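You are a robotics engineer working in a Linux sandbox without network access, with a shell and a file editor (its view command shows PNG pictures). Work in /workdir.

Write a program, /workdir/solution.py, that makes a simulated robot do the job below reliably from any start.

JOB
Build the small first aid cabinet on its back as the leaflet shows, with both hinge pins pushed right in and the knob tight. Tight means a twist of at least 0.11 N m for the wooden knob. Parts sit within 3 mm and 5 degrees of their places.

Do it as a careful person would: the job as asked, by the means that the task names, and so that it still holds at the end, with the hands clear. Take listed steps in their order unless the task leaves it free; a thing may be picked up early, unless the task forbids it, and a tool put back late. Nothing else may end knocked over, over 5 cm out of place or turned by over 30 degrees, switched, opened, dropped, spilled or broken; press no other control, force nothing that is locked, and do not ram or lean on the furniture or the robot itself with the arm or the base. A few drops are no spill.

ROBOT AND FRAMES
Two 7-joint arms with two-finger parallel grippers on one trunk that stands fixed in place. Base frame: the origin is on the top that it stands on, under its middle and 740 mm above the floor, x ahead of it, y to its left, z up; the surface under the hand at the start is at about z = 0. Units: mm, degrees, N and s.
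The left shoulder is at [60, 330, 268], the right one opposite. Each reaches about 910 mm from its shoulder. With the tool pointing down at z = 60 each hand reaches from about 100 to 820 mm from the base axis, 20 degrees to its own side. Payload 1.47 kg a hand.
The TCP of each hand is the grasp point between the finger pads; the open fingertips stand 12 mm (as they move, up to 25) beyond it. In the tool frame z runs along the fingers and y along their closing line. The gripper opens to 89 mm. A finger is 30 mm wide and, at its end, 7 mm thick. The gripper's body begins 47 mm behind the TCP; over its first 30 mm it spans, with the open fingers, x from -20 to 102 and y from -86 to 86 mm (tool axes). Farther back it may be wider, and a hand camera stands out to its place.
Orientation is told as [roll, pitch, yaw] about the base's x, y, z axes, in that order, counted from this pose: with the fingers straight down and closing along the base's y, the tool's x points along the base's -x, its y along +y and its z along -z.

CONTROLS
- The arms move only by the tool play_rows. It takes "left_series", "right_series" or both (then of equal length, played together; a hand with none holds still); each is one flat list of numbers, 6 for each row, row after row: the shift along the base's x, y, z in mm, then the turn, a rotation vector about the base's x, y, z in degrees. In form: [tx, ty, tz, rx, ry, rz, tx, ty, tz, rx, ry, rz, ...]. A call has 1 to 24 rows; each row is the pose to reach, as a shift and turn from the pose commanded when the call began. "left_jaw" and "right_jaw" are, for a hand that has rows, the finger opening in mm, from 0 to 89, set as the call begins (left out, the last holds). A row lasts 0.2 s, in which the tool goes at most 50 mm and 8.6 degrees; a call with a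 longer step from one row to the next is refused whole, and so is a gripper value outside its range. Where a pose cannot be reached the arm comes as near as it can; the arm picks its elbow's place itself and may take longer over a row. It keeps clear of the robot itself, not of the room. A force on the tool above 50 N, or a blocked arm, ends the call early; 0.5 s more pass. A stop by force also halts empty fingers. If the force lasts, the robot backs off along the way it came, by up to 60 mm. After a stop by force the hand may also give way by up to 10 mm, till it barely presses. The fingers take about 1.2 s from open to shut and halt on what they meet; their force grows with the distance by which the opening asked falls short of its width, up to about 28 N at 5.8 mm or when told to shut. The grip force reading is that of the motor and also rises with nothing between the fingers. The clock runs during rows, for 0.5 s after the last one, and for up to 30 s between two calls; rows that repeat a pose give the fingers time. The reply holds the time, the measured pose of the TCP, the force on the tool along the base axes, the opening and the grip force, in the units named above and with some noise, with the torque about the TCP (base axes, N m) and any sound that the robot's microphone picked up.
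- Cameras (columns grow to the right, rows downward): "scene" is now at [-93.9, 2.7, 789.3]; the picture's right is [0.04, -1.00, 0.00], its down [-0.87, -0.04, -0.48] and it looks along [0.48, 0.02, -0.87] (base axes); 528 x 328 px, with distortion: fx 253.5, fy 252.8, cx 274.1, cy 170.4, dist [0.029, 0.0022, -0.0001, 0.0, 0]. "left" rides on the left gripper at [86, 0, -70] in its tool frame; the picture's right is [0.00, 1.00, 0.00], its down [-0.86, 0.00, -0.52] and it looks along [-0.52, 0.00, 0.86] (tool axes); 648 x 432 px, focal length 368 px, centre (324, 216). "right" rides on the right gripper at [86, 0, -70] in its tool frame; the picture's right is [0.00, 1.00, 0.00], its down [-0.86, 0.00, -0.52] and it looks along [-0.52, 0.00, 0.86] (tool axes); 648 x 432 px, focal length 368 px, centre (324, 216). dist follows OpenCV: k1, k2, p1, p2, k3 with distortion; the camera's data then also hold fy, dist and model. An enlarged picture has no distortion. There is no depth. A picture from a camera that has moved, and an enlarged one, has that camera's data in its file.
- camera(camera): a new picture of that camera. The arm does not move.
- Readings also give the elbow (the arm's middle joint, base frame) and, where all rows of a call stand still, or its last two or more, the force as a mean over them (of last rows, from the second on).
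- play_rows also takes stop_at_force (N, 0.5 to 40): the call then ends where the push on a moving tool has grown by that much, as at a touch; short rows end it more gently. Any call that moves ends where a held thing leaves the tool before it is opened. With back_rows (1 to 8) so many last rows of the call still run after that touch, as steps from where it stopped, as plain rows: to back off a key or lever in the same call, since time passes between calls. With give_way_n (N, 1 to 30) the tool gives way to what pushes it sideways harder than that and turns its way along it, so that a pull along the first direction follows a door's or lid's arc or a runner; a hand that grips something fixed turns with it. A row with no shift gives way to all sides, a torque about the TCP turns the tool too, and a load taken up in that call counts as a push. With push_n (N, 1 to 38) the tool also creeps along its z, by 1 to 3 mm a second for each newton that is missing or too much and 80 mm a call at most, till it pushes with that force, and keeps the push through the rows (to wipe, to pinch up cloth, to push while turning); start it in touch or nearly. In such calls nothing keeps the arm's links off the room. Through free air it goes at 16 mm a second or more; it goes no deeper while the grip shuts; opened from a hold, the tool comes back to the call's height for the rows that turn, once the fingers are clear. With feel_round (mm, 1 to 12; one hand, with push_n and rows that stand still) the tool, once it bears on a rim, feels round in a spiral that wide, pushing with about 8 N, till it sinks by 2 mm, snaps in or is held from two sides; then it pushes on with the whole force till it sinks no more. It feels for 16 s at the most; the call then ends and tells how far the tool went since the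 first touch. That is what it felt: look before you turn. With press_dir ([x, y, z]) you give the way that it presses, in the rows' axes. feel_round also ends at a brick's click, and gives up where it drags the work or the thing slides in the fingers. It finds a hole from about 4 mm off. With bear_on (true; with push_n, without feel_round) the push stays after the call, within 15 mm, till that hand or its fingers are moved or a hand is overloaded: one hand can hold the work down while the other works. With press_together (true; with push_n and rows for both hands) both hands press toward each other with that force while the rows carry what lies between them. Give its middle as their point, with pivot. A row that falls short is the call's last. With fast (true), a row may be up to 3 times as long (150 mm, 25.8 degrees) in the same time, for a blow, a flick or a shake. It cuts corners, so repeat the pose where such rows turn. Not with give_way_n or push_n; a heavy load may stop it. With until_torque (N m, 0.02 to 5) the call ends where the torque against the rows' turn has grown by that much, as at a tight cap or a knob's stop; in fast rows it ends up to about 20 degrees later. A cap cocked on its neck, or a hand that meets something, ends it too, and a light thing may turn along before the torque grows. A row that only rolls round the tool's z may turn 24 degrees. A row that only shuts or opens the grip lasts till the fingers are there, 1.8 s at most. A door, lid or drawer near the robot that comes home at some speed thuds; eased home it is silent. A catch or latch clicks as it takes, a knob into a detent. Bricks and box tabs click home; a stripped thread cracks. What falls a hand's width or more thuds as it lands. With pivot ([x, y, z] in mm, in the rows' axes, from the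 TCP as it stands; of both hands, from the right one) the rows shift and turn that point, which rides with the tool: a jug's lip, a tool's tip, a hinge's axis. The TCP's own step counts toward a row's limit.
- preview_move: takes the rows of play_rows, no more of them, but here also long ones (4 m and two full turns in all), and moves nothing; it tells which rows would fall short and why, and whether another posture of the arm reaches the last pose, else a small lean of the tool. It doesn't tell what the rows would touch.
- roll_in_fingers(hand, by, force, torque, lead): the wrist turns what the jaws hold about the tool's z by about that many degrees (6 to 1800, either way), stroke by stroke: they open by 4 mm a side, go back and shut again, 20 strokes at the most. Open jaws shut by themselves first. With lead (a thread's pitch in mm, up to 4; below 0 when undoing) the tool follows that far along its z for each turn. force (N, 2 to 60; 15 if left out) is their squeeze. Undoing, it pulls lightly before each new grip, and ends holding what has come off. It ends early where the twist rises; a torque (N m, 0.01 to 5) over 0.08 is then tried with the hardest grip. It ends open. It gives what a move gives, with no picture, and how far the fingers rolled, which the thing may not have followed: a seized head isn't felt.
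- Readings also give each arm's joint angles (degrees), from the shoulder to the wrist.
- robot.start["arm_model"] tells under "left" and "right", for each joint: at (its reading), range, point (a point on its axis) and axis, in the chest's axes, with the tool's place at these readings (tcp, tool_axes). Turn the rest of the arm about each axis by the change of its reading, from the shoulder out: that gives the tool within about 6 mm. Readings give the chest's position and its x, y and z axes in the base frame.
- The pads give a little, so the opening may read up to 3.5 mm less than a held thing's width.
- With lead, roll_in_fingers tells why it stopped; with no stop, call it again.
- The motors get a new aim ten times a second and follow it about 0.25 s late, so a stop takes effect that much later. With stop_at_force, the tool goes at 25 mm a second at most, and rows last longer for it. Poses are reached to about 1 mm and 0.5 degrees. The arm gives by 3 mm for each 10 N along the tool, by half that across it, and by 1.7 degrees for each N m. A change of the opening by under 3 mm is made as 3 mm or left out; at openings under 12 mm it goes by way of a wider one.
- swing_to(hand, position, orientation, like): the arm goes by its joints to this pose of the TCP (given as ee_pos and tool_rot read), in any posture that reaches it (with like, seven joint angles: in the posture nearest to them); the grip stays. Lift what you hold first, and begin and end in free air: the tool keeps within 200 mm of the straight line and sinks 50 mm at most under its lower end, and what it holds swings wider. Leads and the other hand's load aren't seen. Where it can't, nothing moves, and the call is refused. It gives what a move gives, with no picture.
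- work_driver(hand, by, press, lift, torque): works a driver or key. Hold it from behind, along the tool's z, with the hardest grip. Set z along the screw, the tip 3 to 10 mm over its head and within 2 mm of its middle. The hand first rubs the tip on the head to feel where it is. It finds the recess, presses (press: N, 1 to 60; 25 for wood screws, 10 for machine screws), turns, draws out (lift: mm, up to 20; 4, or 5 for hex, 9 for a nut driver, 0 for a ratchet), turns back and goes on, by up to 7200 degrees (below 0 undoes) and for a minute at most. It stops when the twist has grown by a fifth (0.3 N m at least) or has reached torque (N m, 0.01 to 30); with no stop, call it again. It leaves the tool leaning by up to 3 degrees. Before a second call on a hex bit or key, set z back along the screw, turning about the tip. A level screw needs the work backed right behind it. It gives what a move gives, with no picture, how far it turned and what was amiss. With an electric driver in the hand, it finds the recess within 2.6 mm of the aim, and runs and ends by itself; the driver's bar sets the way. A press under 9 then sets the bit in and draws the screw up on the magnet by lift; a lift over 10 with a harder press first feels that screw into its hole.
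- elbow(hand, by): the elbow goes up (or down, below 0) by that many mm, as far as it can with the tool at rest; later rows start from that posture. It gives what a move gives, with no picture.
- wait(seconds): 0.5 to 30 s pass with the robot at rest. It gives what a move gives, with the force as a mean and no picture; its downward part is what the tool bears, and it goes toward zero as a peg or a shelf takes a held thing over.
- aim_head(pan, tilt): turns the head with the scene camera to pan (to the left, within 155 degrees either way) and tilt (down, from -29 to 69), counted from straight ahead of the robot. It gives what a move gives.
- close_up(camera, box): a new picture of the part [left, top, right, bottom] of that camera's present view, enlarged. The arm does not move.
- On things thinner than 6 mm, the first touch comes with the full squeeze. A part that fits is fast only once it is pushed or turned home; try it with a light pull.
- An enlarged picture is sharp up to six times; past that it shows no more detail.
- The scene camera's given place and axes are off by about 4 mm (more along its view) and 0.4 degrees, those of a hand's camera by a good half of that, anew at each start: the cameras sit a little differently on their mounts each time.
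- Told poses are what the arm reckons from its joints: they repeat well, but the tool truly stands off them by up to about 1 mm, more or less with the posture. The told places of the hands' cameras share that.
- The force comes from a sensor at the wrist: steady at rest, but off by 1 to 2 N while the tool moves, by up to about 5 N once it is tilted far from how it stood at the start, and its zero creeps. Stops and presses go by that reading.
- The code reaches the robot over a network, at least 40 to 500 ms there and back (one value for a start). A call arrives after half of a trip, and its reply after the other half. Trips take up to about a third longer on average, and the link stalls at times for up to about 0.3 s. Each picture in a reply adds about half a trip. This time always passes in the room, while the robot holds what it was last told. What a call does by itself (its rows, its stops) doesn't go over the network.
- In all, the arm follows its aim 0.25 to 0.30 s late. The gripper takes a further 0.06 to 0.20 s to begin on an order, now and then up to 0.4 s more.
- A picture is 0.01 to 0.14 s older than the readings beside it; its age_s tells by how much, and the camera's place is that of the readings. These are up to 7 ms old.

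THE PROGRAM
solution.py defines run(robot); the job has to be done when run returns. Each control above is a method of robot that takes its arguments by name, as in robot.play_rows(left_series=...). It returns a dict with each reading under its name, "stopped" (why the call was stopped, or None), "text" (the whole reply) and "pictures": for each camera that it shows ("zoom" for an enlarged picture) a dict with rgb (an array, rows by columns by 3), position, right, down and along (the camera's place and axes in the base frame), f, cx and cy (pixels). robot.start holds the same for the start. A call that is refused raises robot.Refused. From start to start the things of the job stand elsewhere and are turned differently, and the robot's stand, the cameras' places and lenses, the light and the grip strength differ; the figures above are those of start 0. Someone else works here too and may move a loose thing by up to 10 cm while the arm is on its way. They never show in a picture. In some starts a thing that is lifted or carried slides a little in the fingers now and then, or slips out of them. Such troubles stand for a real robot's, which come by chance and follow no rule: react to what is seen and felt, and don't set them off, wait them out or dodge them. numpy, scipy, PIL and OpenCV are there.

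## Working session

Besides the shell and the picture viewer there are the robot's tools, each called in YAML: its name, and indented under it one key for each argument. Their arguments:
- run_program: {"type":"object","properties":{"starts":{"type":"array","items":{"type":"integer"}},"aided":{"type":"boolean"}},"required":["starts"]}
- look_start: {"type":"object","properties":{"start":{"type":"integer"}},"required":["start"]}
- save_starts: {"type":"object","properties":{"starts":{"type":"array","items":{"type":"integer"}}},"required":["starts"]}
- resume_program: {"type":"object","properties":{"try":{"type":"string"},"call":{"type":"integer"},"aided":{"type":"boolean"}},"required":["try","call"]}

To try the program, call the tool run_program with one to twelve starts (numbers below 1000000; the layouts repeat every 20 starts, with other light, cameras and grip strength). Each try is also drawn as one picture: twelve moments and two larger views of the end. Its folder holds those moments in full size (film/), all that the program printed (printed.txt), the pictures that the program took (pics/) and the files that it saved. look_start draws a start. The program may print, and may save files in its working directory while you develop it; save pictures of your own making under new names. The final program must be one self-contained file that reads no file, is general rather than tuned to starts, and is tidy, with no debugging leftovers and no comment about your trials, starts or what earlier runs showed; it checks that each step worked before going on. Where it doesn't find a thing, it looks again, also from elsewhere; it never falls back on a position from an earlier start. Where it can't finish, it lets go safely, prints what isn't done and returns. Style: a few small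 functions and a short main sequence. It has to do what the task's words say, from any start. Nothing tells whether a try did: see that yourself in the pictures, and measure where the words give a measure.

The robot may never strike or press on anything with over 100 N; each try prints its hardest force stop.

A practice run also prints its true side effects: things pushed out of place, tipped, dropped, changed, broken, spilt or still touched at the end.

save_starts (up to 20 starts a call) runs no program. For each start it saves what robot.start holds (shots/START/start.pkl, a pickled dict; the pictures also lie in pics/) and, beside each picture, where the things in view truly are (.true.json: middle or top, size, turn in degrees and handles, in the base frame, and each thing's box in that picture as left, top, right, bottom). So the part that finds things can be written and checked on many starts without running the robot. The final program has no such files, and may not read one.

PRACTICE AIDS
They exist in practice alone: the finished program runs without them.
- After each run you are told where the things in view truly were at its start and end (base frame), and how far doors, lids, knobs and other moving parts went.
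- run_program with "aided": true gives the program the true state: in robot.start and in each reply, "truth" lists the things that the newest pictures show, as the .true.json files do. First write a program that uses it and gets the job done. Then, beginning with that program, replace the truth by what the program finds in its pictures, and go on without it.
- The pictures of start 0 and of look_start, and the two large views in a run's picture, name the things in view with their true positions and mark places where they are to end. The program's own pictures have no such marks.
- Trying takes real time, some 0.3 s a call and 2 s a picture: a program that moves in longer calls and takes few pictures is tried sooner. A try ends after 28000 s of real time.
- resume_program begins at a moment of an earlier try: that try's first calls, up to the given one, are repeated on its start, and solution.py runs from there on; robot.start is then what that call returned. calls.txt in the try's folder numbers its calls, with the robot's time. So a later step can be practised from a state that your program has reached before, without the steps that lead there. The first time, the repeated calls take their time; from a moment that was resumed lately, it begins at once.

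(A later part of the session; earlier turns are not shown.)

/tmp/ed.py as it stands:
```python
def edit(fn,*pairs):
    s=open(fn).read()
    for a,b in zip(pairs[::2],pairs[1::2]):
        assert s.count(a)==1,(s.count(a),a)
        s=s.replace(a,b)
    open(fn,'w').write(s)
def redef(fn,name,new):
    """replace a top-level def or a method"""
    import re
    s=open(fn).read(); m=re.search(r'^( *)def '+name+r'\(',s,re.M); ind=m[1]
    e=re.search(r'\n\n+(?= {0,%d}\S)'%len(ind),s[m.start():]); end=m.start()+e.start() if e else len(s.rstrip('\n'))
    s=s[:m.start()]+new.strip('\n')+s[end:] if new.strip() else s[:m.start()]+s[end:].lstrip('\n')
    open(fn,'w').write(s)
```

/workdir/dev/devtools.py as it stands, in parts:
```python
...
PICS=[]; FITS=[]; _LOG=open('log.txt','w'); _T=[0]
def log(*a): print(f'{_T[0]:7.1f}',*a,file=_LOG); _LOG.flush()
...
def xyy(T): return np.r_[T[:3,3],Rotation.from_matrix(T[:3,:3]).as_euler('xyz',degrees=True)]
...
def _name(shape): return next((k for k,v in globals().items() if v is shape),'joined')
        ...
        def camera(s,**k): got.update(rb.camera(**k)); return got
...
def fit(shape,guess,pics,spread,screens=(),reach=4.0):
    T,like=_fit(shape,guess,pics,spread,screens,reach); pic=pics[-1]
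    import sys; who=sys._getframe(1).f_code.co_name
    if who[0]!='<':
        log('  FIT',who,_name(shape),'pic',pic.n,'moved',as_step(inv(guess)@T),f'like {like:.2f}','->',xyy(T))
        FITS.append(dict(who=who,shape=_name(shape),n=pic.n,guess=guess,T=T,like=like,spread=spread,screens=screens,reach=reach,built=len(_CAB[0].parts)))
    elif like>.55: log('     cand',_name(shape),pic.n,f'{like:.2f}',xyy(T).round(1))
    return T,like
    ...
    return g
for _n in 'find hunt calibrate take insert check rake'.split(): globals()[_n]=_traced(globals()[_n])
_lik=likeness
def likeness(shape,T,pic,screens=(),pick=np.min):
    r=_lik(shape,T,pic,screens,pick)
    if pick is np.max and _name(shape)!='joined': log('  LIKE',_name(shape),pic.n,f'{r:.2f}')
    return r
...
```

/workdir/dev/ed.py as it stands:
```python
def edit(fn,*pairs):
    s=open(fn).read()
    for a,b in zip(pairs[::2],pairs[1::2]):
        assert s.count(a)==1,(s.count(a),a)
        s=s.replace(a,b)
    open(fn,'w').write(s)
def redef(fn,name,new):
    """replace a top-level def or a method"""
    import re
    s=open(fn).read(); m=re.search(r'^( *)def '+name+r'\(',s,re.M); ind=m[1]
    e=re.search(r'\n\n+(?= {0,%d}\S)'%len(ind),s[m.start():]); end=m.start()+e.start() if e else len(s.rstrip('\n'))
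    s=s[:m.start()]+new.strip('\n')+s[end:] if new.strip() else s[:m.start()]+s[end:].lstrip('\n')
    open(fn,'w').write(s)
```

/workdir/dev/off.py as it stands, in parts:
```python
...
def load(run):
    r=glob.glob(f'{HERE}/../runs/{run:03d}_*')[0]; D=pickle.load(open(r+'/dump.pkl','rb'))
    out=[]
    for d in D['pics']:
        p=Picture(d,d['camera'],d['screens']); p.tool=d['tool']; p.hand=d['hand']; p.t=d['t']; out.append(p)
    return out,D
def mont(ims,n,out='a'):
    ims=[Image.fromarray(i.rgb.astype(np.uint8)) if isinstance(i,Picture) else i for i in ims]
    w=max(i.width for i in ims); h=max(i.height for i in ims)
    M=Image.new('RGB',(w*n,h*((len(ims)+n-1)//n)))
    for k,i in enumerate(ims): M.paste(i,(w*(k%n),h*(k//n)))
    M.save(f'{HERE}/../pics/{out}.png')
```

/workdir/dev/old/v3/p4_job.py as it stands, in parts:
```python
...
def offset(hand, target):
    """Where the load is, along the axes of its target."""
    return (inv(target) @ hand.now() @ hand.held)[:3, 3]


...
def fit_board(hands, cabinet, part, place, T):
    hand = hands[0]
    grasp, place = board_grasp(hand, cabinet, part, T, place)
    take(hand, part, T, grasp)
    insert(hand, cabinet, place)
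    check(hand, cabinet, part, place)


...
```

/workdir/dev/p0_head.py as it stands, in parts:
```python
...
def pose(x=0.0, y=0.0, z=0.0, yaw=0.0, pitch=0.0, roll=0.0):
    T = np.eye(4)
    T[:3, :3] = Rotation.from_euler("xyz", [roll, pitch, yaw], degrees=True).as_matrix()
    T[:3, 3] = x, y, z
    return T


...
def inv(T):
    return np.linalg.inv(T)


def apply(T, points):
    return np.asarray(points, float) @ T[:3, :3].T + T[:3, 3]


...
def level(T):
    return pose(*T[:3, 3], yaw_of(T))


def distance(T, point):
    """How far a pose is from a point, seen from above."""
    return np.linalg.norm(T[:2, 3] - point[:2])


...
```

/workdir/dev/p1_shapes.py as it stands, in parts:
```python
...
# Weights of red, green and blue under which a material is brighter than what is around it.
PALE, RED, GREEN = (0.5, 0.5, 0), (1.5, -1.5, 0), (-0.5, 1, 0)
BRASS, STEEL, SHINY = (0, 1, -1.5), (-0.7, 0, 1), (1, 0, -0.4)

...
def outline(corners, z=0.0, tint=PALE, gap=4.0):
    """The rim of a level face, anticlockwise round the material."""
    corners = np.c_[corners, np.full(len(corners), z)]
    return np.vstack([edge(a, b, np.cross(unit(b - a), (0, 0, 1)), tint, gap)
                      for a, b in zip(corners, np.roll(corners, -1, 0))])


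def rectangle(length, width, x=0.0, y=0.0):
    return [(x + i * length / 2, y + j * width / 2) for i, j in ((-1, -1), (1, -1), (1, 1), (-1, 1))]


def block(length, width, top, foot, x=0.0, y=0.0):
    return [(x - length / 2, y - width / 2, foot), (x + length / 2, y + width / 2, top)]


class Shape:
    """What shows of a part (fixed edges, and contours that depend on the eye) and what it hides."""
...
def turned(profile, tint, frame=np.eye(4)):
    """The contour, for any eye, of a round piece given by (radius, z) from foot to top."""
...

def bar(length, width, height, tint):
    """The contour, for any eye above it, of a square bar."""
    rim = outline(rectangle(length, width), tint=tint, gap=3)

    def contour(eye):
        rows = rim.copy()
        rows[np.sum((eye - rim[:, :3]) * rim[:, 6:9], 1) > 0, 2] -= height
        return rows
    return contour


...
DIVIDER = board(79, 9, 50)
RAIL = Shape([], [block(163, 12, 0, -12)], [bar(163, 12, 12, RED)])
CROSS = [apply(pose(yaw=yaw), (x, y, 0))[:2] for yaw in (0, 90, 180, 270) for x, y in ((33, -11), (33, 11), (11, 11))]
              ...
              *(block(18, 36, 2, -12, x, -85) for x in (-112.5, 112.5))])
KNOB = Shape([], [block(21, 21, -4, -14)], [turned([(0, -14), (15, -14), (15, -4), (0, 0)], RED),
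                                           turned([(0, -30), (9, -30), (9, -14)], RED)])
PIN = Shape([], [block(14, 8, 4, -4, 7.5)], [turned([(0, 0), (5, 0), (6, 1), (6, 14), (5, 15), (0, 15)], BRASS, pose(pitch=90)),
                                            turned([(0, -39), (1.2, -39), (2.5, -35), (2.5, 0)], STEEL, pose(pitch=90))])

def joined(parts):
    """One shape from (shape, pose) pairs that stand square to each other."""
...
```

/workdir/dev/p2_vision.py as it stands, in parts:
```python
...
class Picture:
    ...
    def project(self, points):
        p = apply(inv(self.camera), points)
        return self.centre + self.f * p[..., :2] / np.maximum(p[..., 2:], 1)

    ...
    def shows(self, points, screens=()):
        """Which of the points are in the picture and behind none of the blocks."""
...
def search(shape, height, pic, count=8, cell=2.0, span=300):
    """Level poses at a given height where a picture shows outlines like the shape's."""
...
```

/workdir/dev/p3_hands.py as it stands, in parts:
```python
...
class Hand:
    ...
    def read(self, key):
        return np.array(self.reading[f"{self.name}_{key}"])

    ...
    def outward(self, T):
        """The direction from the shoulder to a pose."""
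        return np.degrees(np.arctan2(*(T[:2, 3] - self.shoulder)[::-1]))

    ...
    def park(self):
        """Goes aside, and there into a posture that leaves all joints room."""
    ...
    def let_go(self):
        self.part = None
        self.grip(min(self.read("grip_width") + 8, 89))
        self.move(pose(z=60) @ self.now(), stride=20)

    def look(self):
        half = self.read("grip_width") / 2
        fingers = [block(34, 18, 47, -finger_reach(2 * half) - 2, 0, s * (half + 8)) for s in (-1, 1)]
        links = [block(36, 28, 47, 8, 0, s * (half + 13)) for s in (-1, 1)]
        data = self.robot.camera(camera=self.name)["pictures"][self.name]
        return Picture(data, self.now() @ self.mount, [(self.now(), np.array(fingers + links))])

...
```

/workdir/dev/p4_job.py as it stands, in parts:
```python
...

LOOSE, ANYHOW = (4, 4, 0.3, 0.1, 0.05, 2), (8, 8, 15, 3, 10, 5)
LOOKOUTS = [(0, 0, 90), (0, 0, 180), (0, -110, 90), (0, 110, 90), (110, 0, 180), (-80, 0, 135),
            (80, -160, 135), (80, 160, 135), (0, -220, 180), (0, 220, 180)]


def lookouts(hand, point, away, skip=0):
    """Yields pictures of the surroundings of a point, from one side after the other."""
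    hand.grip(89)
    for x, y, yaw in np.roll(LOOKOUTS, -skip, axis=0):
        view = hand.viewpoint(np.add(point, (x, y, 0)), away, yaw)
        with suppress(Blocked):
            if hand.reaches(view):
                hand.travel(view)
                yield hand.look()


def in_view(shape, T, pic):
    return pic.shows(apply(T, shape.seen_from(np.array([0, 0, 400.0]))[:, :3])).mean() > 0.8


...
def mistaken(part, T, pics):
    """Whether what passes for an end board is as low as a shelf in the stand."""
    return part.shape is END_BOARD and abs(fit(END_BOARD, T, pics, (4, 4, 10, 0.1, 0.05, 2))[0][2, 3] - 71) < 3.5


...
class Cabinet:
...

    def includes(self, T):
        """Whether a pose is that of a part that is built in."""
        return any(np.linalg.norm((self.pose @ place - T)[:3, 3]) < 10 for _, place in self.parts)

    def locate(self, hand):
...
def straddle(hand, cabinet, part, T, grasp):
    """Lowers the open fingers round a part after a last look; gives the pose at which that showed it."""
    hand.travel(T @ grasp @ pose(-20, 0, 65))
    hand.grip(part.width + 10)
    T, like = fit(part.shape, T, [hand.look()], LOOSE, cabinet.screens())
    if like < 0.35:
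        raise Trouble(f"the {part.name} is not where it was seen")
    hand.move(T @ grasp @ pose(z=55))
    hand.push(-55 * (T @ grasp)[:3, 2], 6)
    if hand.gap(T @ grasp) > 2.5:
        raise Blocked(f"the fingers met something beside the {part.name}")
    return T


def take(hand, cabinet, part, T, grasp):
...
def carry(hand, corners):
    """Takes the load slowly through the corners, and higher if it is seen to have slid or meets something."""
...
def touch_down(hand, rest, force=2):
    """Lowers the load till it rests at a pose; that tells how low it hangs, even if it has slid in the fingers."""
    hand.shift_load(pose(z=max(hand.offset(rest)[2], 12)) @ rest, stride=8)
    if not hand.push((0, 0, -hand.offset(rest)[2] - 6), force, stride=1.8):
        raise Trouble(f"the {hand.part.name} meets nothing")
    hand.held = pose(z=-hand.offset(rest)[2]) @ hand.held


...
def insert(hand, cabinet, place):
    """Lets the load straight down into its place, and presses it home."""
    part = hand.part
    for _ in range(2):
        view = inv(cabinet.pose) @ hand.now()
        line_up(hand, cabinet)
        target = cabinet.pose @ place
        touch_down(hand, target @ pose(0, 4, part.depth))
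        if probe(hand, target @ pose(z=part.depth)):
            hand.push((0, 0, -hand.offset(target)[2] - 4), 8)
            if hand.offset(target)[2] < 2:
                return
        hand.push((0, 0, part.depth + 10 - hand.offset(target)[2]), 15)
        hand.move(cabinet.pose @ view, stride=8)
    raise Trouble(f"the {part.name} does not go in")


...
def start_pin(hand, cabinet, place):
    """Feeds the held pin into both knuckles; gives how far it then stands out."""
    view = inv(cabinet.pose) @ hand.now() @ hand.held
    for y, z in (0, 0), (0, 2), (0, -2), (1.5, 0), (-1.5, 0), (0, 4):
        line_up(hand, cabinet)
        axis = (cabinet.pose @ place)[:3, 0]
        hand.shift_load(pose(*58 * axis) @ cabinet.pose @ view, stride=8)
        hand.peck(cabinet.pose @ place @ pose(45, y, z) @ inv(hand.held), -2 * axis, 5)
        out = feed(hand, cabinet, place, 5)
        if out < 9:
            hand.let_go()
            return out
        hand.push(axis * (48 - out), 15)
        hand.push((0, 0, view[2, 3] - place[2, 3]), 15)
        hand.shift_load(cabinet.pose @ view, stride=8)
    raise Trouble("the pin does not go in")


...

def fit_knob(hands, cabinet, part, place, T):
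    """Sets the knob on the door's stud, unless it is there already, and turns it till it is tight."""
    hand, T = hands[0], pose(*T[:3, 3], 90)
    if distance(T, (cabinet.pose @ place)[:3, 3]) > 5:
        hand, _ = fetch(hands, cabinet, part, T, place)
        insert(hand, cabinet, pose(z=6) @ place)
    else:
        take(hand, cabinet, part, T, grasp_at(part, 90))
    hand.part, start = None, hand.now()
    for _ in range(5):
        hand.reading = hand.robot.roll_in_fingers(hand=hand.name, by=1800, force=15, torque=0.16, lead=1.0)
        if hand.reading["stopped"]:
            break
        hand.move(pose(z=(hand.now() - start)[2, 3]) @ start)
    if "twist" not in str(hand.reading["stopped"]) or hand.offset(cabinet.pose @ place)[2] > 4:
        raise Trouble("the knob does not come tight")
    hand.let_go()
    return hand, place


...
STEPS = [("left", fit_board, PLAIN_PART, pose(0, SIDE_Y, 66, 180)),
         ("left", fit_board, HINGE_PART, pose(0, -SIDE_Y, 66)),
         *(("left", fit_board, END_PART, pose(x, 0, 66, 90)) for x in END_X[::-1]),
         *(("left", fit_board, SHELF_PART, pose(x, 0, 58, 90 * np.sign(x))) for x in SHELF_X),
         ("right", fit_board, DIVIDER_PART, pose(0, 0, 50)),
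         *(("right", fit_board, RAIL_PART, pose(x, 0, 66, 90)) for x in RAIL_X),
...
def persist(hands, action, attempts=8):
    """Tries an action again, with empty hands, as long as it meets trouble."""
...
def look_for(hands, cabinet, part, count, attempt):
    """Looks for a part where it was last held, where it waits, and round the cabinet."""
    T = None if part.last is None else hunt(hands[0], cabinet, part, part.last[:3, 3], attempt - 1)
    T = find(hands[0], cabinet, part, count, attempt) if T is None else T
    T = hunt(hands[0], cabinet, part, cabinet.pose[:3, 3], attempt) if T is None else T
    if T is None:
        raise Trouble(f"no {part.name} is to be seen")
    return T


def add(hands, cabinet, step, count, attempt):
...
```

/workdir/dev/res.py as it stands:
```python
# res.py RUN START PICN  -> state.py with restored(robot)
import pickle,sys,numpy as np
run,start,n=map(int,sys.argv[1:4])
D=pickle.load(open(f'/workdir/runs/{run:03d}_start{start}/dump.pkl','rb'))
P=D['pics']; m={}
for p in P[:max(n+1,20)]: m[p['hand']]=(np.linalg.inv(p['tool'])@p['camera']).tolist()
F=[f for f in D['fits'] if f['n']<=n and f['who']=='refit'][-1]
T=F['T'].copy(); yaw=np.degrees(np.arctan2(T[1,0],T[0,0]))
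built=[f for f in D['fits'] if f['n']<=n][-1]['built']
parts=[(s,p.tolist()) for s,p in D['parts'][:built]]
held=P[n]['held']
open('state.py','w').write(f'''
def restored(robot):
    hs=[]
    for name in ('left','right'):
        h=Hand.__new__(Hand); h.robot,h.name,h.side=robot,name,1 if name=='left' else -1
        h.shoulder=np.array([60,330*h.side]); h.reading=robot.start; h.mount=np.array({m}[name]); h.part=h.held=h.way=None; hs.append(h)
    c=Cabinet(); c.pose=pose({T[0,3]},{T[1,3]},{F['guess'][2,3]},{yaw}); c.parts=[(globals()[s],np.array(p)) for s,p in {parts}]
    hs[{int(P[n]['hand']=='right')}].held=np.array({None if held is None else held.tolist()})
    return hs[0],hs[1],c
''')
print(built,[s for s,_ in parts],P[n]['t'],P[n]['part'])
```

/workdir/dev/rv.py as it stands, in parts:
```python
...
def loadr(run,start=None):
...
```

```bash
cd /workdir/dev; W=150 ./lg 40 20 1433 1865 '>>|TROUBLE|FIT (hunt|straddle|check)|INHAND|LIKE|touch=5|jaw.: 0' | sed -E 's/err \[[^]]*\] //; s/M \[[^]]*\] //' | head -70; python3 - <<'E'
import pickle
d=pickle.load(open('/workdir/runs/040_start20/dump.pkl','rb'))
last=None
for n in range(160,len(d['pics'])):
    p=d['pics'][n]
    s=[(x['centre'],x['yaw'],x['tilt']) for x in p['truth'] or [] if 'pin' in x['name'] and 'block' not in x['name']]
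    if s!=last: print(n,p['t'],s)
    last=s
E
```

```text
 1433.1 TROUBLE the pin does not go in
 1479.8 r n=10 touch=5 goal [250.1 -434.9 20. 0.1 -0.5 92.9] F [0.1 1.2 0.7] w 11.6 q7 65.9 STOP
 1500.8 >> hunt right hinge pin
 1522.0 FIT hunt PIN pic 165 moved [-0.51 0.09 4.7 -0. -1.68 0.36] like 0.97 -> [249.25 -417.44 10.47 -0.1 -7.94 -85.61]
 1522.0 >> take right hinge pin
 1533.2 FIT straddle PIN pic 166 moved [-1.51 0.06 -0.02 -0. -0. -2.29] like 0.84 -> [249.2 -415.95 10.24 0.22 -7.94 -87.92]
 1540.1 r n=1 {'right_jaw': 0.0} goal [249.67 -431.01 32.54 -0.22 7.94 92.08] F [-1.1 0.8 2.7] M [-0.08 0.03 0.07
 1588.6 r n=1 {'right_jaw': 0.0} goal [290.9 192.8 139.3 0. -0.3 -92.1] F [0.5 0.9 -1.] w 11.6 q7 -2
 1590.2 INHAND hinge pin 167 [-10.6 0.7 4.4] tilt 14
 1595.2 r n=6 touch=5 goal [292.1 245.63 105.03 0. -0.24 -91.78] F [0.2 1.2 -1.3] w 11.6 q7 -19
 1596.6 INHAND hinge pin 168 [-10.5 0.3 3.9] tilt 14
 1598.2 INHAND hinge pin 169 [-10. 0.5 4.2] tilt 14
 1599.7 INHAND hinge pin 170 [-10.6 0.5 4.8] tilt 15
 1601.3 INHAND hinge pin 171 [-10.4 0.3 4.3] tilt 15
 1602.8 INHAND hinge pin 172 [-10.2 0.1 5.5] tilt 16
 1604.4 INHAND hinge pin 173 [-10.2 -0. 5.] tilt 16
 1606.0 INHAND hinge pin 174 [-10.7 0.1 5.4] tilt 16
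 1607.5 INHAND hinge pin 175 [-10.2 0.5 6.] tilt 17
 1613.5 r n=1 {'right_jaw': 0.0} goal [291.8 223.9 153.4 0. 0.2 -91.9] F [0.2 1.2 -0.8] w 0.0 q7 -19.9 
 1616.3 r n=11 touch=5 goal [291.8 223.9 103.3 0. 0.2 -91.9] F [0. 1.2 -0.9] w 0.0 q7 -19.6 
 1624.8 >> check right hinge pin
 1627.8 FIT check PIN pic 179 moved [-0.89 0.83 0.41 -0. -0. 0.01] like 0.07 -> [287.32 184.63 83.91 -0. -0. 88.03]
 1627.8 LIKE PIN 179 0.35
 1629.9 FIT check PIN pic 180 moved [0.51 -0.5 -0.09 0. 0. -0.] like 0.35 -> [288.09 185.03 83.42 0. 0. 88.29]
 1629.9 LIKE PIN 180 0.47
 1629.9 TROUBLE the hinge pin is not in its place
 1647.1 >> hunt right hinge pin
 1678.6 FIT hunt PIN pic 184 moved [5.71 -0.76 -21.43 0.02 3.83 -0.35] like 0.54 -> [290.5 212.34 6.1 0.01 1.33 96.32]
 1688.7 >> take left hinge pin
 1704.2 FIT straddle PIN pic 185 moved [0.17 0.56 0.03 -0. 0. 0.54] like 0.65 -> [289.93 212.45 6.13 0. 0. 96.86]
 1710.0 l n=1 {'left_jaw': 0.0} goal [287.78 230.32 26.13 -0. -0. -83.14] F [-0.1 -0.2 0.] w 11.6 q7
 1744.9 l n=1 {'left_jaw': 0.0} goal [289.2 192.4 138.1 0. 0. -92.1] F [-0.4 -0.3 -0.3] w 11.6 q7 107.6
 1746.5 INHAND hinge pin 186 [26.6 0.5 -2.3] tilt 79
 1751.5 l n=6 touch=5 goal [288.9 243.99 103.35 0. 0. -91.08] F [-0.2 -0.2 -0.4] w 11.6 q7 100.7
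 1752.9 INHAND hinge pin 187 [26.5 -0.1 -2.5] tilt 79
 1754.5 INHAND hinge pin 188 [26.2 0.4 -2.3] tilt 79
 1756.0 INHAND hinge pin 189 [26.4 0. -1.9] tilt 79
 1757.6 INHAND hinge pin 190 [26.7 0.7 -2.6] tilt 79
 1759.1 INHAND hinge pin 191 [26. 0.3 -2.4] tilt 79
 1760.7 INHAND hinge pin 192 [26.6 0.4 -1.7] tilt 79
 1762.2 INHAND hinge pin 193 [25.9 -0.2 -1.7] tilt 79
 1763.8 INHAND hinge pin 194 [26.2 0.3 -2.1] tilt 79
 1774.8 l n=1 {'left_jaw': 0.0} goal [288.3 220.4 154. -0.1 -0.1 89.3] F [-0.1 -0.1 -0.1] w 0.0 q7 -49.
 1777.6 l n=11 touch=5 goal [288.3 220.4 104. -0.1 -0.1 89.4] F [-0.3 -0.1 0.] w 0.0 q7 -49.3 
 1784.5 >> check left hinge pin
 1787.5 FIT check PIN pic 197 moved [0. -0.25 -0.04 -0. -0. 0.] like 0.01 -> [288.33 183.65 83.54 -0. -0. 88.13]
 1787.5 LIKE PIN 197 0.05
 1789.3 FIT check PIN pic 198 moved [-0.57 1.27 -0.26 0. 0. 0.01] like 0.02 -> [286.85 183.29 83.32 0. 0. 88.2]
 1789.3 LIKE PIN 198 0.22
 1789.3 TROUBLE the hinge pin is not in its place
 1802.3 >> hunt right hinge pin
 1823.0 FIT hunt PIN pic 201 moved [1.59 -0.93 -4.01 0.06 -2.03 4.27] like 0.00 -> [325.61 184.46 71.36 0.16 0.23 80.04]
 1829.6 FIT hunt PIN pic 202 moved [-0.39 -0.37 1.12 -0.05 0.52 2.46] like 0.31 -> [324.63 182.88 76.57 0.07 2.78 78.23]
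 1845.0 FIT hunt PIN pic 204 moved [0.16 -0.6 -3.73 -0.05 -1.23 2.53] like 0.50 -> [295.23 179.56 75.97 -0.15 -2.29 -179.59]
 1852.2 FIT hunt PIN pic 205 moved [0.16 -0.35 -2.97 -0. -1.51 1.87] like 0.64 -> [295.24 179.3 76.73 -0.08 -2.58 179.75]
 1859.5 TROUBLE no hand can bring the hinge pin from where it lies
160 1423.0 [([285.0, -87.0, 84.0], -92.0, 12), ([290.0, 193.0, 86.0], 89.0, 13)]
161 1424.6 [([286.0, -89.0, 84.0], -91.0, 11), ([289.0, 190.0, 86.0], 89.0, 13)]
162 1426.2 [([287.0, -91.0, 84.0], -90.0, 10), ([289.0, 189.0, 86.0], 89.0, 13)]
163 1500.8 [([282.0, -83.0, 84.0], -92.0, 12), ([248.0, -405.0, 13.0], -87.0, 11)]
167 1590.2 [([282.0, -83.0, 84.0], -92.0, 12), ([290.0, 186.0, 130.0], 88.0, 14)]
168 1596.6 [([282.0, -83.0, 84.0], -92.0, 12), ([291.0, 212.0, 88.0], 89.0, 14)]
169 1598.2 [([281.0, -83.0, 84.0], -92.0, 12), ([291.0, 208.0, 89.0], 89.0, 14)]
170 1599.7 [([281.0, -83.0, 84.0], -93.0, 12), ([291.0, 202.0, 89.0], 89.0, 15)]
171 1601.3 [([281.0, -83.0, 84.0], -93.0, 12), ([291.0, 198.0, 89.0], 89.0, 15)]
172 1602.8 [([279.0, -83.0, 84.0], -94.0, 10), ([290.0, 193.0, 90.0], 89.0, 16)]
173 1604.4 [([279.0, -83.0, 84.0], -94.0, 11), ([290.0, 189.0, 90.0], 89.0, 16)]
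174 1606.0 [([279.0, -84.0, 84.0], -94.0, 12), ([290.0, 183.0, 91.0], 89.0, 16)]
175 1607.5 [([279.0, -84.0, 84.0], -94.0, 12), ([290.0, 179.0, 92.0], 89.0, 17)]
176 1617.8 [([279.0, -84.0, 84.0], -94.0, 12), ([286.0, 238.0, 5.0], -82.0, 83)]
186 1746.5 [([279.0, -84.0, 84.0], -94.0, 12), ([290.0, 223.0, 124.0], -92.0, 79)]
187 1752.9 [([279.0, -84.0, 84.0], -94.0, 12), ([289.0, 248.0, 81.0], -91.0, 79)]
188 1754.5 [([279.0, -84.0, 84.0], -94.0, 12), ([288.0, 242.0, 82.0], -91.0, 79)]
189 1756.0 [([279.0, -84.0, 84.0], -94.0, 12), ([289.0, 238.0, 82.0], -91.0, 79)]
190 1757.6 [([279.0, -84.0, 84.0], -94.0, 12), ([288.0, 233.0, 81.0], -91.0, 79)]
191 1759.1 [([279.0, -84.0, 84.0], -94.0, 12), ([288.0, 227.0, 82.0], -91.0, 79)]
192 1760.7 [([279.0, -84.0, 84.0], -94.0, 12), ([288.0, 223.0, 82.0], -91.0, 79)]
193 1762.2 [([279.0, -84.0, 84.0], -94.0, 12), ([288.0, 217.0, 82.0], -91.0, 79)]
194 1763.8 [([279.0, -84.0, 84.0], -94.0, 12), ([288.0, 212.0, 82.0], -91.0, 79)]
195 1779.0 [([279.0, -84.0, 84.0], -94.0, 12), ([283.0, 212.0, 5.0], -90.0, 45)]
```

```bash
cd /workdir/dev; cp ed.py /tmp/; mkdir -p old/v40; cp p[0-9]_*.py old/v40/; cat > /tmp/e.py <<'E'
from ed import *
edit('p1_shapes.py','PALE, RED, GREEN = (0.5, 0.5, 0), (1.5, -1.5, 0), (-0.5, 1, 0)','PALE, RED, SHADED_RED, GREEN = (0.5, 0.5, 0), (1.5, -1.5, 0), (0.7, -1, -1), (-0.5, 1, 0)',
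'''def bar(length, width, height, tint):
    """The contour, for any eye above it, of a square bar."""
    rim = outline(rectangle(length, width), tint=tint, gap=3)
''','''def bar(length, width, height):
    """The contour, for any eye above it, of a red square bar with shaded ends."""
    rim = outline(rectangle(length, width), tint=RED, gap=3)
    rim[rim[:, 6] != 0, 9:] = SHADED_RED
''','bar(163, 12, 12, RED)','bar(163, 12, 12)')
edit('p4_job.py','''            if hand.offset(target)[2] < 2:
                return''','''            if abs(hand.offset(target)[2]) < 2:
                return''',
'(0, 0), (0, 2), (0, -2), (1.5, 0), (-1.5, 0), (0, 4):','(0, 0.5), (0, 2.5), (0, -1.5), (1.5, 0.5), (-1.5, 0.5), (0, 4.5):',
'if out < 9:','if out < 16:')
E
PYTHONPATH=/tmp python3 /tmp/e.py; cd /workdir/runs; for p in "rail" "knob" "divider" "shelf" "end board" "side"; do echo -n "$p: "; cat 040_*/log.txt | sed 's/  */ /g; s/\[ /[/' | awk -v p="$p" '/touch=8|stop_at_force.: 8/{s=($0~/stopped in/)?"":"*"; getline; if ($0~"offset .*"p".*insert") {sub(/.*\[/,""); printf "%s%s ",$3,s}}'; echo; done; grep -h "cand KNOB" 040_start{16,25,27,28,29,30,33}/log.txt 035_*/log.txt | awk '{printf "%s ",$5}'; grep -c SLID 035_*/log.txt 040_*/log.txt | tr '\n' ' '; python3 - <<'E'
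import pickle
d=pickle.load(open('/workdir/shots/0/start.pkl','rb'))
print([j['range'] for j in d['arm_model']['right']['joints']] if 'joints' in d['arm_model']['right'] else d['arm_model']['right'])
E
```

```text
rail: -0.5* -1.1* -0.45 -0.8* -0.5* -0.2* -0.7* -0.5* -1.2* -0.5* -0.5 -0.4 -0.5 -0.5* -0.5* -0.1 -0.5* -0.69* -0.6* -0.8* -0.3* -0.79* -0.4* -0.89 -2.2* -0.8* -0.28 -0.6 
knob: 0. 0.2 -0.2* -0.1* -0.* 0.3 0.3 
divider: -0. -0.4 -0.3 -0.3 -0.2 -0.3 -0. 0. -0.2 -0.2 
shelf: -0.4 -0.1 -0.3 0.1 -0.3 -0.1 -0.1 0.1 -0.4 -0.3 -0.2 0.2 0.2 0. -0.2 0.1 -0.4 -0.3 -0.1 0.* 
end board: 0.1 -0.3 -0.3 0. 0.2 -0.1 -0.5 -0.2 -0.2 -0.1 -0.4 -0.2 -0.2 0. 0. -0.3 -0.3 -0.1 -0.1* -0.3 
side: -0.2 -0.2 -0.1 -2.5* 0.1 0. -0.1 -0.3 -0.2 -0.1 -0.7* -0.4 0.1 -0.3 0. 0.1 -0.6 -0.5 -0.1* -0.2 
0.95 0.95 0.88 0.88 0.95 0.95 0.93 0.93 0.61 0.61 0.98 0.98 0.65 0.65 0.56 0.56 0.98 0.98 0.55 0.55 0.98 0.98 0.98 0.98 0.98 0.98 0.87 0.87 0.85 0.85 0.74 0.74 0.87 0.87 0.98 0.98 0.98 0.98 0.98 0.98 0.99 0.99 0.63 0.63 0.91 0.91 0.59 0.59 035_start16/log.txt:0 035_start20/log.txt:5 035_start21/log.txt:2 035_start22/log.txt:3 035_start23/log.txt:0 035_start24/log.txt:3 035_start26/log.txt:0 035_start29/log.txt:0 035_start31/log.txt:3 035_start8/log.txt:7 040_start16/log.txt:0 040_start20/log.txt:2 040_start25/log.txt:0 040_start27/log.txt:1 040_start28/log.txt:2 040_start29/log.txt:0 040_start30/log.txt:0 040_start31/log.txt:2 040_start32/log.txt:0 040_start33/log.txt:2 {'at': [37.49, -11.13, 1.61, 116.19, 0.3, 74.94, -140.98], 'range': [[-175.0, 175.0], [-116.0, 118.0], [-175.0, 175.0], [-3.0, 181.0], [-175.0, 175.0], [-95.0, 178.0], [-175.0, 175.0]], 'point': [[60.0, -330.0, 0.0], [60.0, -330.0, 0.0], [15.1, -364.4, 287.5], [55.1, -331.9, 297.7], [327.5, -110.8, 283.4], [327.5, -110.8, 283.4],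 [386.6, -63.0, 186.4]], 'axis': [[0.0, 0.0, 1.0], [-0.6086, 0.7935, 0.0], [-0.1531, -0.1174, 0.9812], [-0.6303, 0.7764, -0.0054], [0.7506, 0.6075, -0.26], [-0.6292, 0.7772, -0.0004], [0.0001, -0.0004, -1.0]], 'slides': [False, False, False, False, False, False, False], 'tcp': [386.6, -63.1, 36.6], 'tool_axes': [[-1.0, 0.0005, -0.0001], [0.0005, 1.0, -0.0004], [0.0001, -0.0004, -1.0]]}
```

```bash
cd /workdir/dev; cat > z4.py <<'E'
from rv import *
import glob
ims=[]
for d in sorted(glob.glob('/workdir/runs/03[4-6]_*')+glob.glob('/workdir/runs/040_*')):
    run=int(d.split('/')[-1][:3]); s=d.split('start')[-1]
    try: P,D=loadr(run,s)
    except Exception: continue
    got=0; lastn=-9
    for n,q in enumerate(D['pics']):
        for x in q['truth'] or []:
            if x['name']=='hinge pin' and x['centre'][2]<8 and got<6 and n>lastn:
                p=P[n]; c=np.array(x['centre']); dist=np.linalg.norm(c-p.camera[:3,3])
                if dist<330 and p.shows(c[None]+np.array([[25,0,0],[-25,0,0],[0,25,0],[0,-25,0],[0,0,0]]),[(D['fits'][-1]['T'],np.zeros((0,2,3)))]).all():
                    u,v=p.project(c); r=368*40/dist
                    im=Image.fromarray(p.rgb.astype(np.uint8)).crop((int(u-r),int(v-r),int(u+r),int(v+r))).resize((240,240),Image.BICUBIC)
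                    ImageDraw.Draw(im).text((2,2),f'{run}:{s}:{n}',fill='yellow'); ims.append(im); got+=1; lastn=n
mont(ims[:40],8)
E
python3 z4.py
```

```text
(no output)
```

View /workdir/pics/a.png

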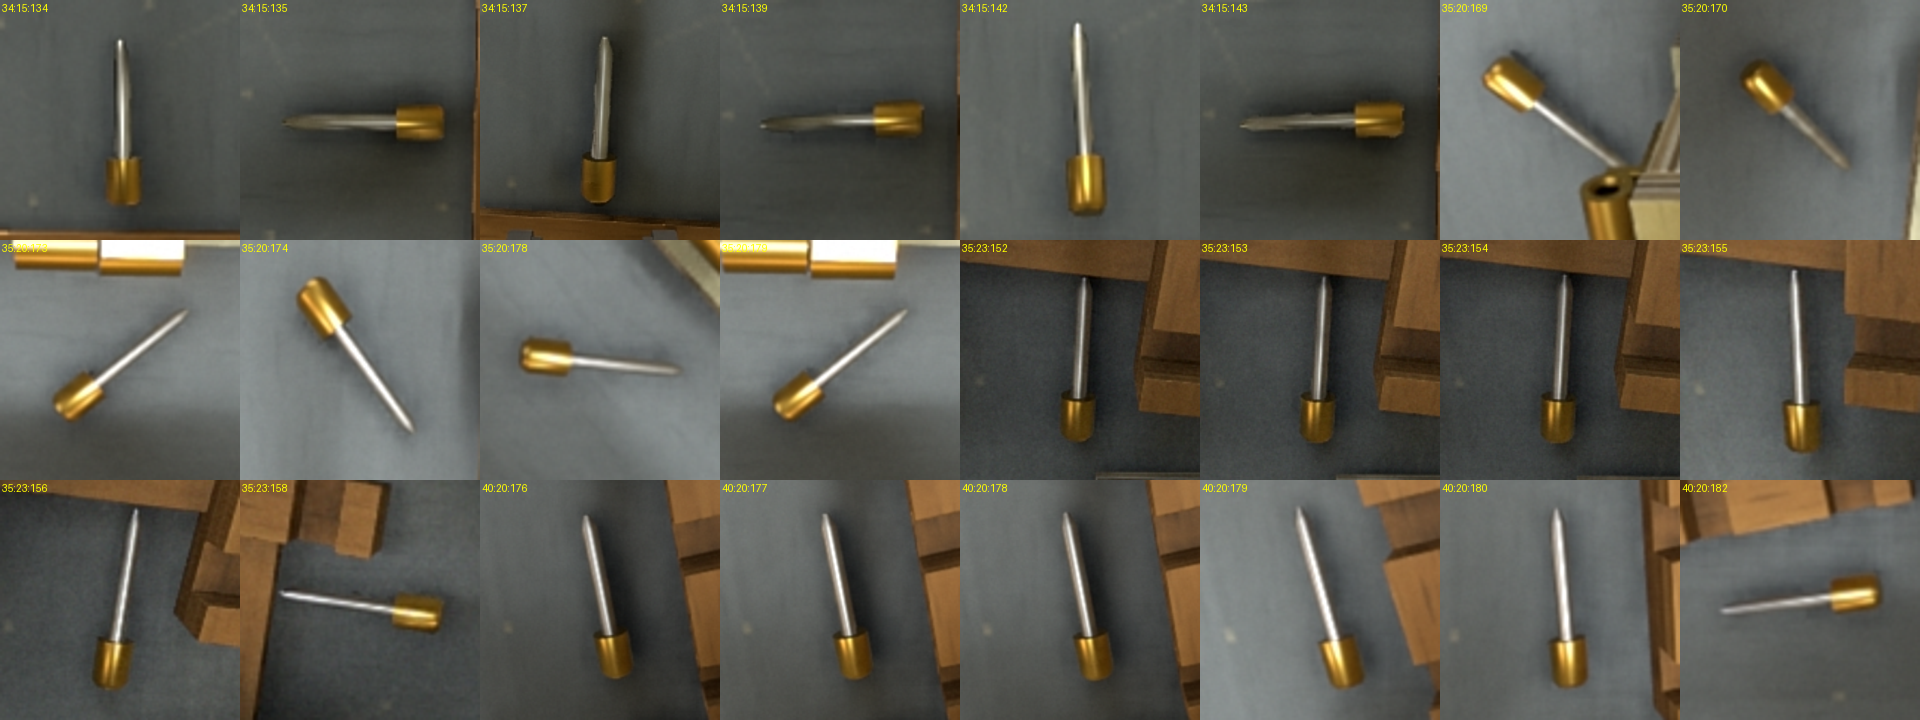

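```bash
cd /workdir/dev; cat > z5.py <<'E'
from rv import *
import glob
def mk(t,r): return Shape([], [block(14, 8, 4, -6, 7.5)], [turned([(0, 0), (5, 0), (6, 1), (6, 14), (5, 15), (0, 15)], BRASS, pose(pitch=90)),
                                            turned([(0, -39), (1.0, -39), (r, -35), (r, 0)], t, pose(pitch=90))])
V={'old':mk((-0.7,0,1),2.5),'.3':mk((-0.3,0,1),2.5),'.3r2':mk((-0.3,0,1),2.0),'.15r2':mk((-0.15,0,1),2.0),'.4r2':mk((-0.4,0,1),2.0)}
cases=[]
for r,s,ns in [(34,15,(134,135,137,139,142,143)),(35,20,(170,173,174,178,179)),(35,23,(152,155,156,158)),(40,20,(176,179,180,182,184))]:
    P,D=loadr(r,s)
    for n in ns:
        p=P[n]; x=min((x for x in p.truth if x['name']=='hinge pin'),key=lambda x:x['centre'][2]); cases.append(('table',p,x))
for s in (16,20,25,27,28,29,30,31,33):
    P,D=loadr(40,s)
    f=[f for f in D['fits'] if f['shape']=='PIN' and f['who']=='straddle'][0]
    for n in (f['n']-1,f['n']):
        p=P[n]; x=min((x for x in p.truth if x['name']=='hinge pin'),key=lambda x:np.linalg.norm(x['centre']-f['T'][:3,3])); cases.append(('cradle',p,x))
for k,sh in V.items():
    out={'table':[],'cradle':[]}
    for kind,p,x in cases:
        L=[]
        for turn in (0,180):
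            G=pose(*x['centre'][:2],6 if kind=='table' else 13,x['yaw'])@pose(12)
            if turn: G=G@pose(15,yaw=180)
            T,l=fit(sh,G,[p],LOOSE); L.append(l)
        out[kind].append(L)
    for kind,v in out.items():
        v=np.array(v); print(k,kind,'right',v[:,0].mean().round(2),v[:,0].min().round(2),'wrong',v[:,1].mean().round(2),v[:,1].max().round(2),'margin',(v[:,0]-v[:,1]).min().round(2))
E
python3 z5.py
```

```text
old table right 0.57 0.42 wrong 0.48 0.72 margin -0.1
old cradle right 0.83 0.66 wrong 0.39 0.53 margin 0.19
.3 table right 0.7 0.5 wrong 0.5 0.74 margin 0.04
.3 cradle right 0.84 0.7 wrong 0.4 0.53 margin 0.17
.3r2 table right 0.78 0.57 wrong 0.5 0.74 margin 0.13
.3r2 cradle right 0.88 0.75 wrong 0.4 0.54 margin 0.25
.15r2 table right 0.82 0.68 wrong 0.5 0.75 margin 0.13
.15r2 cradle right 0.89 0.75 wrong 0.4 0.54 margin 0.29
.4r2 table right 0.75 0.5 wrong 0.49 0.74 margin 0.09
.4r2 cradle right 0.88 0.76 wrong 0.4 0.54 margin 0.23
```

```bash
cd /workdir/dev; cat ed.py; cat drop.py; cat > /tmp/e.py <<'E'
from ed import *
edit('p1_shapes.py','(0, 1, -1.5), (-0.7, 0, 1), (1, 0, -0.4)','(0, 1, -1.5), (-0.2, 0, 1), (1, 0, -0.4)',
'block(14, 8, 4, -4, 7.5)','block(14, 8, 4, -6, 7.5)','(1.2, -39), (2.5, -35), (2.5, 0)','(1, -39), (2, -35), (2, 0)',
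'KNOB = Shape([], [block(21, 21, -4, -14)],','KNOB = Shape([], [block(21, 21, -4, -14), block(12, 12, -14, -30)],')
edit('p4_job.py','if abs(hand.offset(target)[2]) < 2:','if -1.7 < hand.offset(target)[2] < 2:',
'def lookouts(hand, point, away, skip=0):','def lookouts(hand, point, away, skip=0, tilt=10):',
'np.add(point, (x, y, 0)), away, yaw)','np.add(point, (x, y, 0)), away, yaw, tilt)',
'LOOKOUTS = [(0, 0, 90), (0, 0, 180), (0, -110, 90), (0, 110, 90), (110, 0, 180), (-80, 0, 135),\n            (80, -160, 135),',
'LOOKOUTS = [(0, 0, 90), (0, 0, 180), (0, -110, 90), (0, 110, 90), (0, 0, 260), (110, 0, 180), (-80, 0, 135),\n            (80, -160, 135),',
'''LOOSE, ANYHOW = (4, 4, 0.3, 0.1, 0.05, 2), (8, 8, 15, 3, 10, 5)
''','''LOOSE, TOPPLED, ANYHOW = (4, 4, 0.3, 0.1, 0.05, 2), (1, 4, 4, 8, 1, 0.1), (8, 8, 15, 3, 10, 5)
FLOORS = 0, 12, 18, 78, 90
''',
'''    def includes(self, T):
        """Whether a pose is that of a part that is built in."""
        return any(np.linalg.norm((self.pose @ place - T)[:3, 3]) < 10 for _, place in self.parts)
''','''    def includes(self, shape, T):
        """Whether what passes for a shape at a pose is a piece of the cabinet."""
        low, high = joined(self.parts).blocks.swapaxes(0, 1)
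        p = apply(inv(self.pose) @ T, shape.blocks[0].mean(0))
        return np.any(np.all((low - 2 < p) & (p < high + 2), -1))
''',
'T, like = fit(part.shape, T, [hand.look()], LOOSE, cabinet.screens())','T, like = fit(part.shape, T, [hand.look()], LOOSE if T[2, 2] > 0.7 else TOPPLED, cabinet.screens())',
'''    hand, T = hands[0], pose(*T[:3, 3], 90)
''','''    hand = hands[0]
    if T[2, 2] < 0.7:
        T = stand_up(hand, cabinet, part, T)
    T = pose(*T[:3, 3], 90)
''',
'''def fit_knob(''','''def stand_up(hand, cabinet, part, T):
    """Takes a toppled knob by its cap and sets it on its foot, with the hand leaning far over; gives its new pose."""
    T = pose(*T[:3, 3], *np.degrees([np.arctan2(T[1, 2], T[0, 2]), np.arccos(T[2, 2])]))
    take(hand, cabinet, part, T, pose(z=-9, pitch=-62) @ pose(z=19, yaw=180))
    upright = pose(*apply(T, (0, 0, -9)) + (0, 0, 14.5), hand.outward(T))
    hand.way = [pose(z=40) @ T, pose(z=25) @ upright]
    carry(hand, hand.way)
    touch_down(hand, upright)
    hand.let_go()
    return upright


def fit_knob(''',
'''    T = hunt(hands[0], cabinet, part, cabinet.pose[:3, 3], attempt) if T is None else T
''','''    for spot in part.area, cabinet.pose[:3, 3]:
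        T = hunt(hands[0], cabinet, part, spot, attempt) if T is None else T
''')
redef('p4_job.py','hunt','''def glimpses(part, pic, screens):
    """The likeliest poses, aslant or not and at any height, at which one picture shows a part."""
    lies = [np.eye(4), pose(yaw=180)]
    if part.shape is KNOB:
        lies[1:] = [pose(z=-14, yaw=yaw, pitch=80) @ pose(z=10) for yaw in range(0, 360, 30)]
    fits = [fit(part.shape, guess @ lie, [pic], ANYHOW, screens, 6) for floor in (0, 20, 45, 70, 90)
            for guess in search(part.shape, floor - part.shape.blocks[:, 0, 2].min(), pic, count=4) for lie in lies]
    return [T for T, like in sorted(fits, key=lambda f: -f[1])[:20] if like > 0.7 * part.sure and in_view(part.shape, T, pic)]


def pinpoint(shape, T, pics, screens):
    """The pose near T that suits several pictures, level and on a floor if that suits as well, and its second best likeness."""
    def second(U):
        return sorted(likeness(shape, U, pic, screens) for pic in pics)[-2]

    T, _ = fit(shape, T, pics, ANYHOW, screens, 10)
    if T[2, 2] < 0.95:
        return T, second(T)
    flat, _ = fit(shape, level(T), pics, (4, 4, 4, 0.05, 0.05, 2), screens)
    for height in np.subtract(FLOORS, shape.blocks[:, 0, 2].min()):
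        if abs(flat[2, 3] - height) < 2.5:
            flat[2, 3] = height
    return max((T, second(T)), (level(flat), second(flat) + 0.08), key=lambda f: f[1])


def hunt(hand, cabinet, part, spot, skip):
    """The pose of a part that has strayed and may lie anyhow on anything near a spot, if two pictures agree on one."""
    screens, pics = cabinet.screens(), []
    for pic in lookouts(hand, (*spot[:2], 60), min(260 + np.ptp(part.shape.blocks[..., 0]), 420), skip, tilt=25):
        pics.append(pic)
        fits = [pinpoint(part.shape, T, pics, screens) for T in (glimpses(part, pic, screens) if pics[1:] else ())]
        fits = [(T, like) for T, like in fits if like > 0.85 * part.sure and distance(T, spot) < 300
                and not cabinet.includes(part.shape, T) and not mistaken(part, T, pics)]
        if fits:
            return max(fits, key=lambda f: f[1] - distance(f[0], spot) / 1000)[0]
    return None
''')
E
PYTHONPATH=/tmp python3 /tmp/e.py
python3 - <<'E'
import re
s=open('/workdir/dev/devtools.py').read()
s=s.replace("if who[0]!='<':","if who[0]!='<' and who!='pinpoint':").replace("elif like>.55: log(","elif like>.55 and sys._getframe(2).f_code.co_name!='glimpses' and who!='pinpoint': log(")
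s=s.replace("_lik=likeness\n","""_pp=pinpoint
def pinpoint(shape,T,pics,screens):
    U,l=_pp(shape,T,pics,screens)
    if l>.5: log('     pinp',_name(shape),pics[-1].n,f'{l:.2f}',xyy(U).round(1))
    return U,l
_hunt=hunt
def hunt(hand,cabinet,part,spot,skip):
    T=_hunt(hand,cabinet,part,spot,skip)
    t=[(x['centre'],x['yaw'],x['tilt']) for x in (PICS[-1]['truth'] or []) if part.name.split()[-1] in x['name'] and T is not None and np.linalg.norm(x['centre']-T[:3,3])<60]
    log('HUNTED',part.name,None if T is None else xyy(T).round(1),'truth',t)
    return T
_lik=likeness
""")
s=s.replace("insert check rake'","insert check rake stand_up'")
open('/workdir/dev/devtools.py','w').write(s)
E
python3 res.py 40 31 149
cat > x7.py <<'E'

def _run(robot):
    left,right,cabinet=restored(robot); hands=(right,left)
    persist(hands, lambda attempt: add(hands, cabinet, STEPS[-1], 1, attempt+1), 3)
    right.park()
E
./mk.sh devtools.py state.py x7.py
```

```text
def edit(fn,*pairs):
    s=open(fn).read()
    for a,b in zip(pairs[::2],pairs[1::2]):
        assert s.count(a)==1,(s.count(a),a)
        s=s.replace(a,b)
    open(fn,'w').write(s)
def redef(fn,name,new):
    """replace a top-level def or a method"""
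    import re
    s=open(fn).read(); m=re.search(r'^( *)def '+name+r'\(',s,re.M); ind=m[1]
    e=re.search(r'\n\n+(?= {0,%d}\S)'%len(ind),s[m.start():]); end=m.start()+e.start() if e else len(s.rstrip('\n'))
    s=s[:m.start()]+new.strip('\n')+s[end:] if new.strip() else s[:m.start()]+s[end:].lstrip('\n')
    open(fn,'w').write(s)

# ---- dev only: drops
import random as _rnd
_rnd.seed(_time.time()); DROP=globals().get('DROP',{'rail':.7,'door':.8,'hinge pin':.8}); _done=set()
_carry=carry
def carry(hand,corners):
    key=(hand.part.name,len(_CAB[0].parts))
    if key in _done or corners is not hand.way or _rnd.random()>DROP.get(hand.part.name,0):
        _done.add(key); return _carry(hand,corners)
    _done.add(key)
    pts=[hand.now()@hand.held]+list(corners); L=[max(np.linalg.norm((b-a)[:3,3]),abs(wrap(yaw_of(b)-yaw_of(a)))) for a,b in zip(pts,pts[1:])]
    u=_rnd.random()*sum(L); i=int(np.searchsorted(np.cumsum(L),u)); sh=(u-sum(L[:i]))/L[i]
    mid=hand.between(pts[i]@inv(hand.held),pts[i+1]@inv(hand.held),sh)
    _carry(hand,corners[:i]+[mid@hand.held])
    say('DROP',hand.part.name,'leg',i,round(sh,2),xyy(inv(_CAB[0].pose)@mid@hand.held).round())
    on=hand.line(hand.now(),pts[i+1]@inv(hand.held),4,4); on=(on+on[-1:]*3)[:3]
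    hand.play(on,**{hand.name+'_jaw':hand.part.width+3.5}); hand.grip(0)
    say('   still held')
    return _carry(hand,corners[i:])
_hunt=hunt
def hunt(hand,cabinet,part,spot,skip):
    r=_hunt(hand,cabinet,part,spot,skip); t=PICS[-1]['truth'] or []
    c=sorted((x for x in t if part.name.split()[-1] in x['name'] and x['name']!='red knob' and 'rest' not in x['name']),key=lambda x:np.linalg.norm(x['centre'][:2]-(spot[:2] if r is None else r[:2,3])))[:1]
    say('HUNT',part.name,PICS.__len__()-1,None if r is None else xyy(r).round(1),[(x['centre'],x['yaw'],x['tilt']) for x in c]); return r
14 ['PANEL', 'PLAIN_SIDE', 'HINGE_SIDE', 'END_BOARD', 'END_BOARD', 'SHELF', 'SHELF', 'DIVIDER', 'RAIL', 'RAIL', 'RAIL', 'DOOR', 'PIN', 'PIN'] 1514.8 None
```

resume_program:
  try: "040_start31"
  call: 851
  aided: true

```text
start 31: the program ran to its end; ended at 1923 s after 132 calls; force stops 0; side effects: none; picture: runs/042_start31/film.png
truly, at the start (base frame, mm): cabinet back panel middle [386.0, -49.0, 6.0], turned -95.0 degrees; hinge side middle [337.0, 201.0, 47.0], turned -167.0 degrees; plain side middle [348.0, 152.0, 41.0], turned -167.0 degrees; end board middle [300.0, 367.0, 46.0], turned -77.0 degrees; grooved shelf middle [319.0, 281.0, 42.0], turned -77.0 degrees; end board middle [310.0, 324.0, 46.0], turned -77.0 degrees; grooved shelf middle [329.0, 238.0, 42.0], turned -77.0 degrees; divider middle [241.0, -483.0, 30.0], turned 12.0 degrees; guard rail middle [191.0, 9.0, 6.0], turned 19.0 degrees; guard rail middle [162.0, -207.0, 6.0], turned -18.0 degrees; guard rail middle [250.0, -52.0, 6.0], turned 1.0 degrees; glazed cabinet door middle [366.0, -327.0, 30.0], turned 178.0 degrees; wooden knob middle [365.0, -497.0, 15.0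], turned -84.0 degrees; board stand middle [324.0, 259.0, 15.0], turned -77.0 degrees; leaflet middle [629.0, -80.0, 133.0], turned -90.0 degrees; door rest middle [366.0, -334.0, 9.0], turned -2.0 degrees
truly, at the end (base frame, mm): cabinet back panel middle [386.0, -48.0, 6.0], turned -95.0 degrees; hinge side middle [295.0, -40.0, 45.0], turned -95.0 degrees; plain side middle [469.0, -55.0, 40.0], turned 85.0 degrees; grooved shelf middle [382.0, -89.0, 41.0], turned 85.0 degrees; end board middle [396.0, 78.0, 45.0], turned -95.0 degrees; grooved shelf middle [390.0, -6.0, 41.0], turned -95.0 degrees; divider middle [386.0, -48.0, 37.0], turned 85.0 degrees; guard rail middle [387.0, -32.0, 72.0], turned 85.0 degrees; guard rail middle [394.0, 52.0, 72.0], turned -95.0 degrees; guard rail middle [380.0, -115.0, 72.0], turned 85.0 degrees; glazed cabinet door middle [377.0, -46.0, 90.0], turned -94.0 degrees; hinge pin middle [277.0, -167.0, 84.0], turned -94.0 degrees; hinge pin middle [298.0, 89.0, 84.0], turned 84.0 degrees; wooden knob middle [454.0, -52.0, 105.0], turned 174.0 degrees; red knob middle [305.0, 465.0, 16.0], turned -90.0 degrees; long glazing bead middle [380.0, 550.0, 9.0], turned 0.0 degrees
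end 1918.2 18 pics
```

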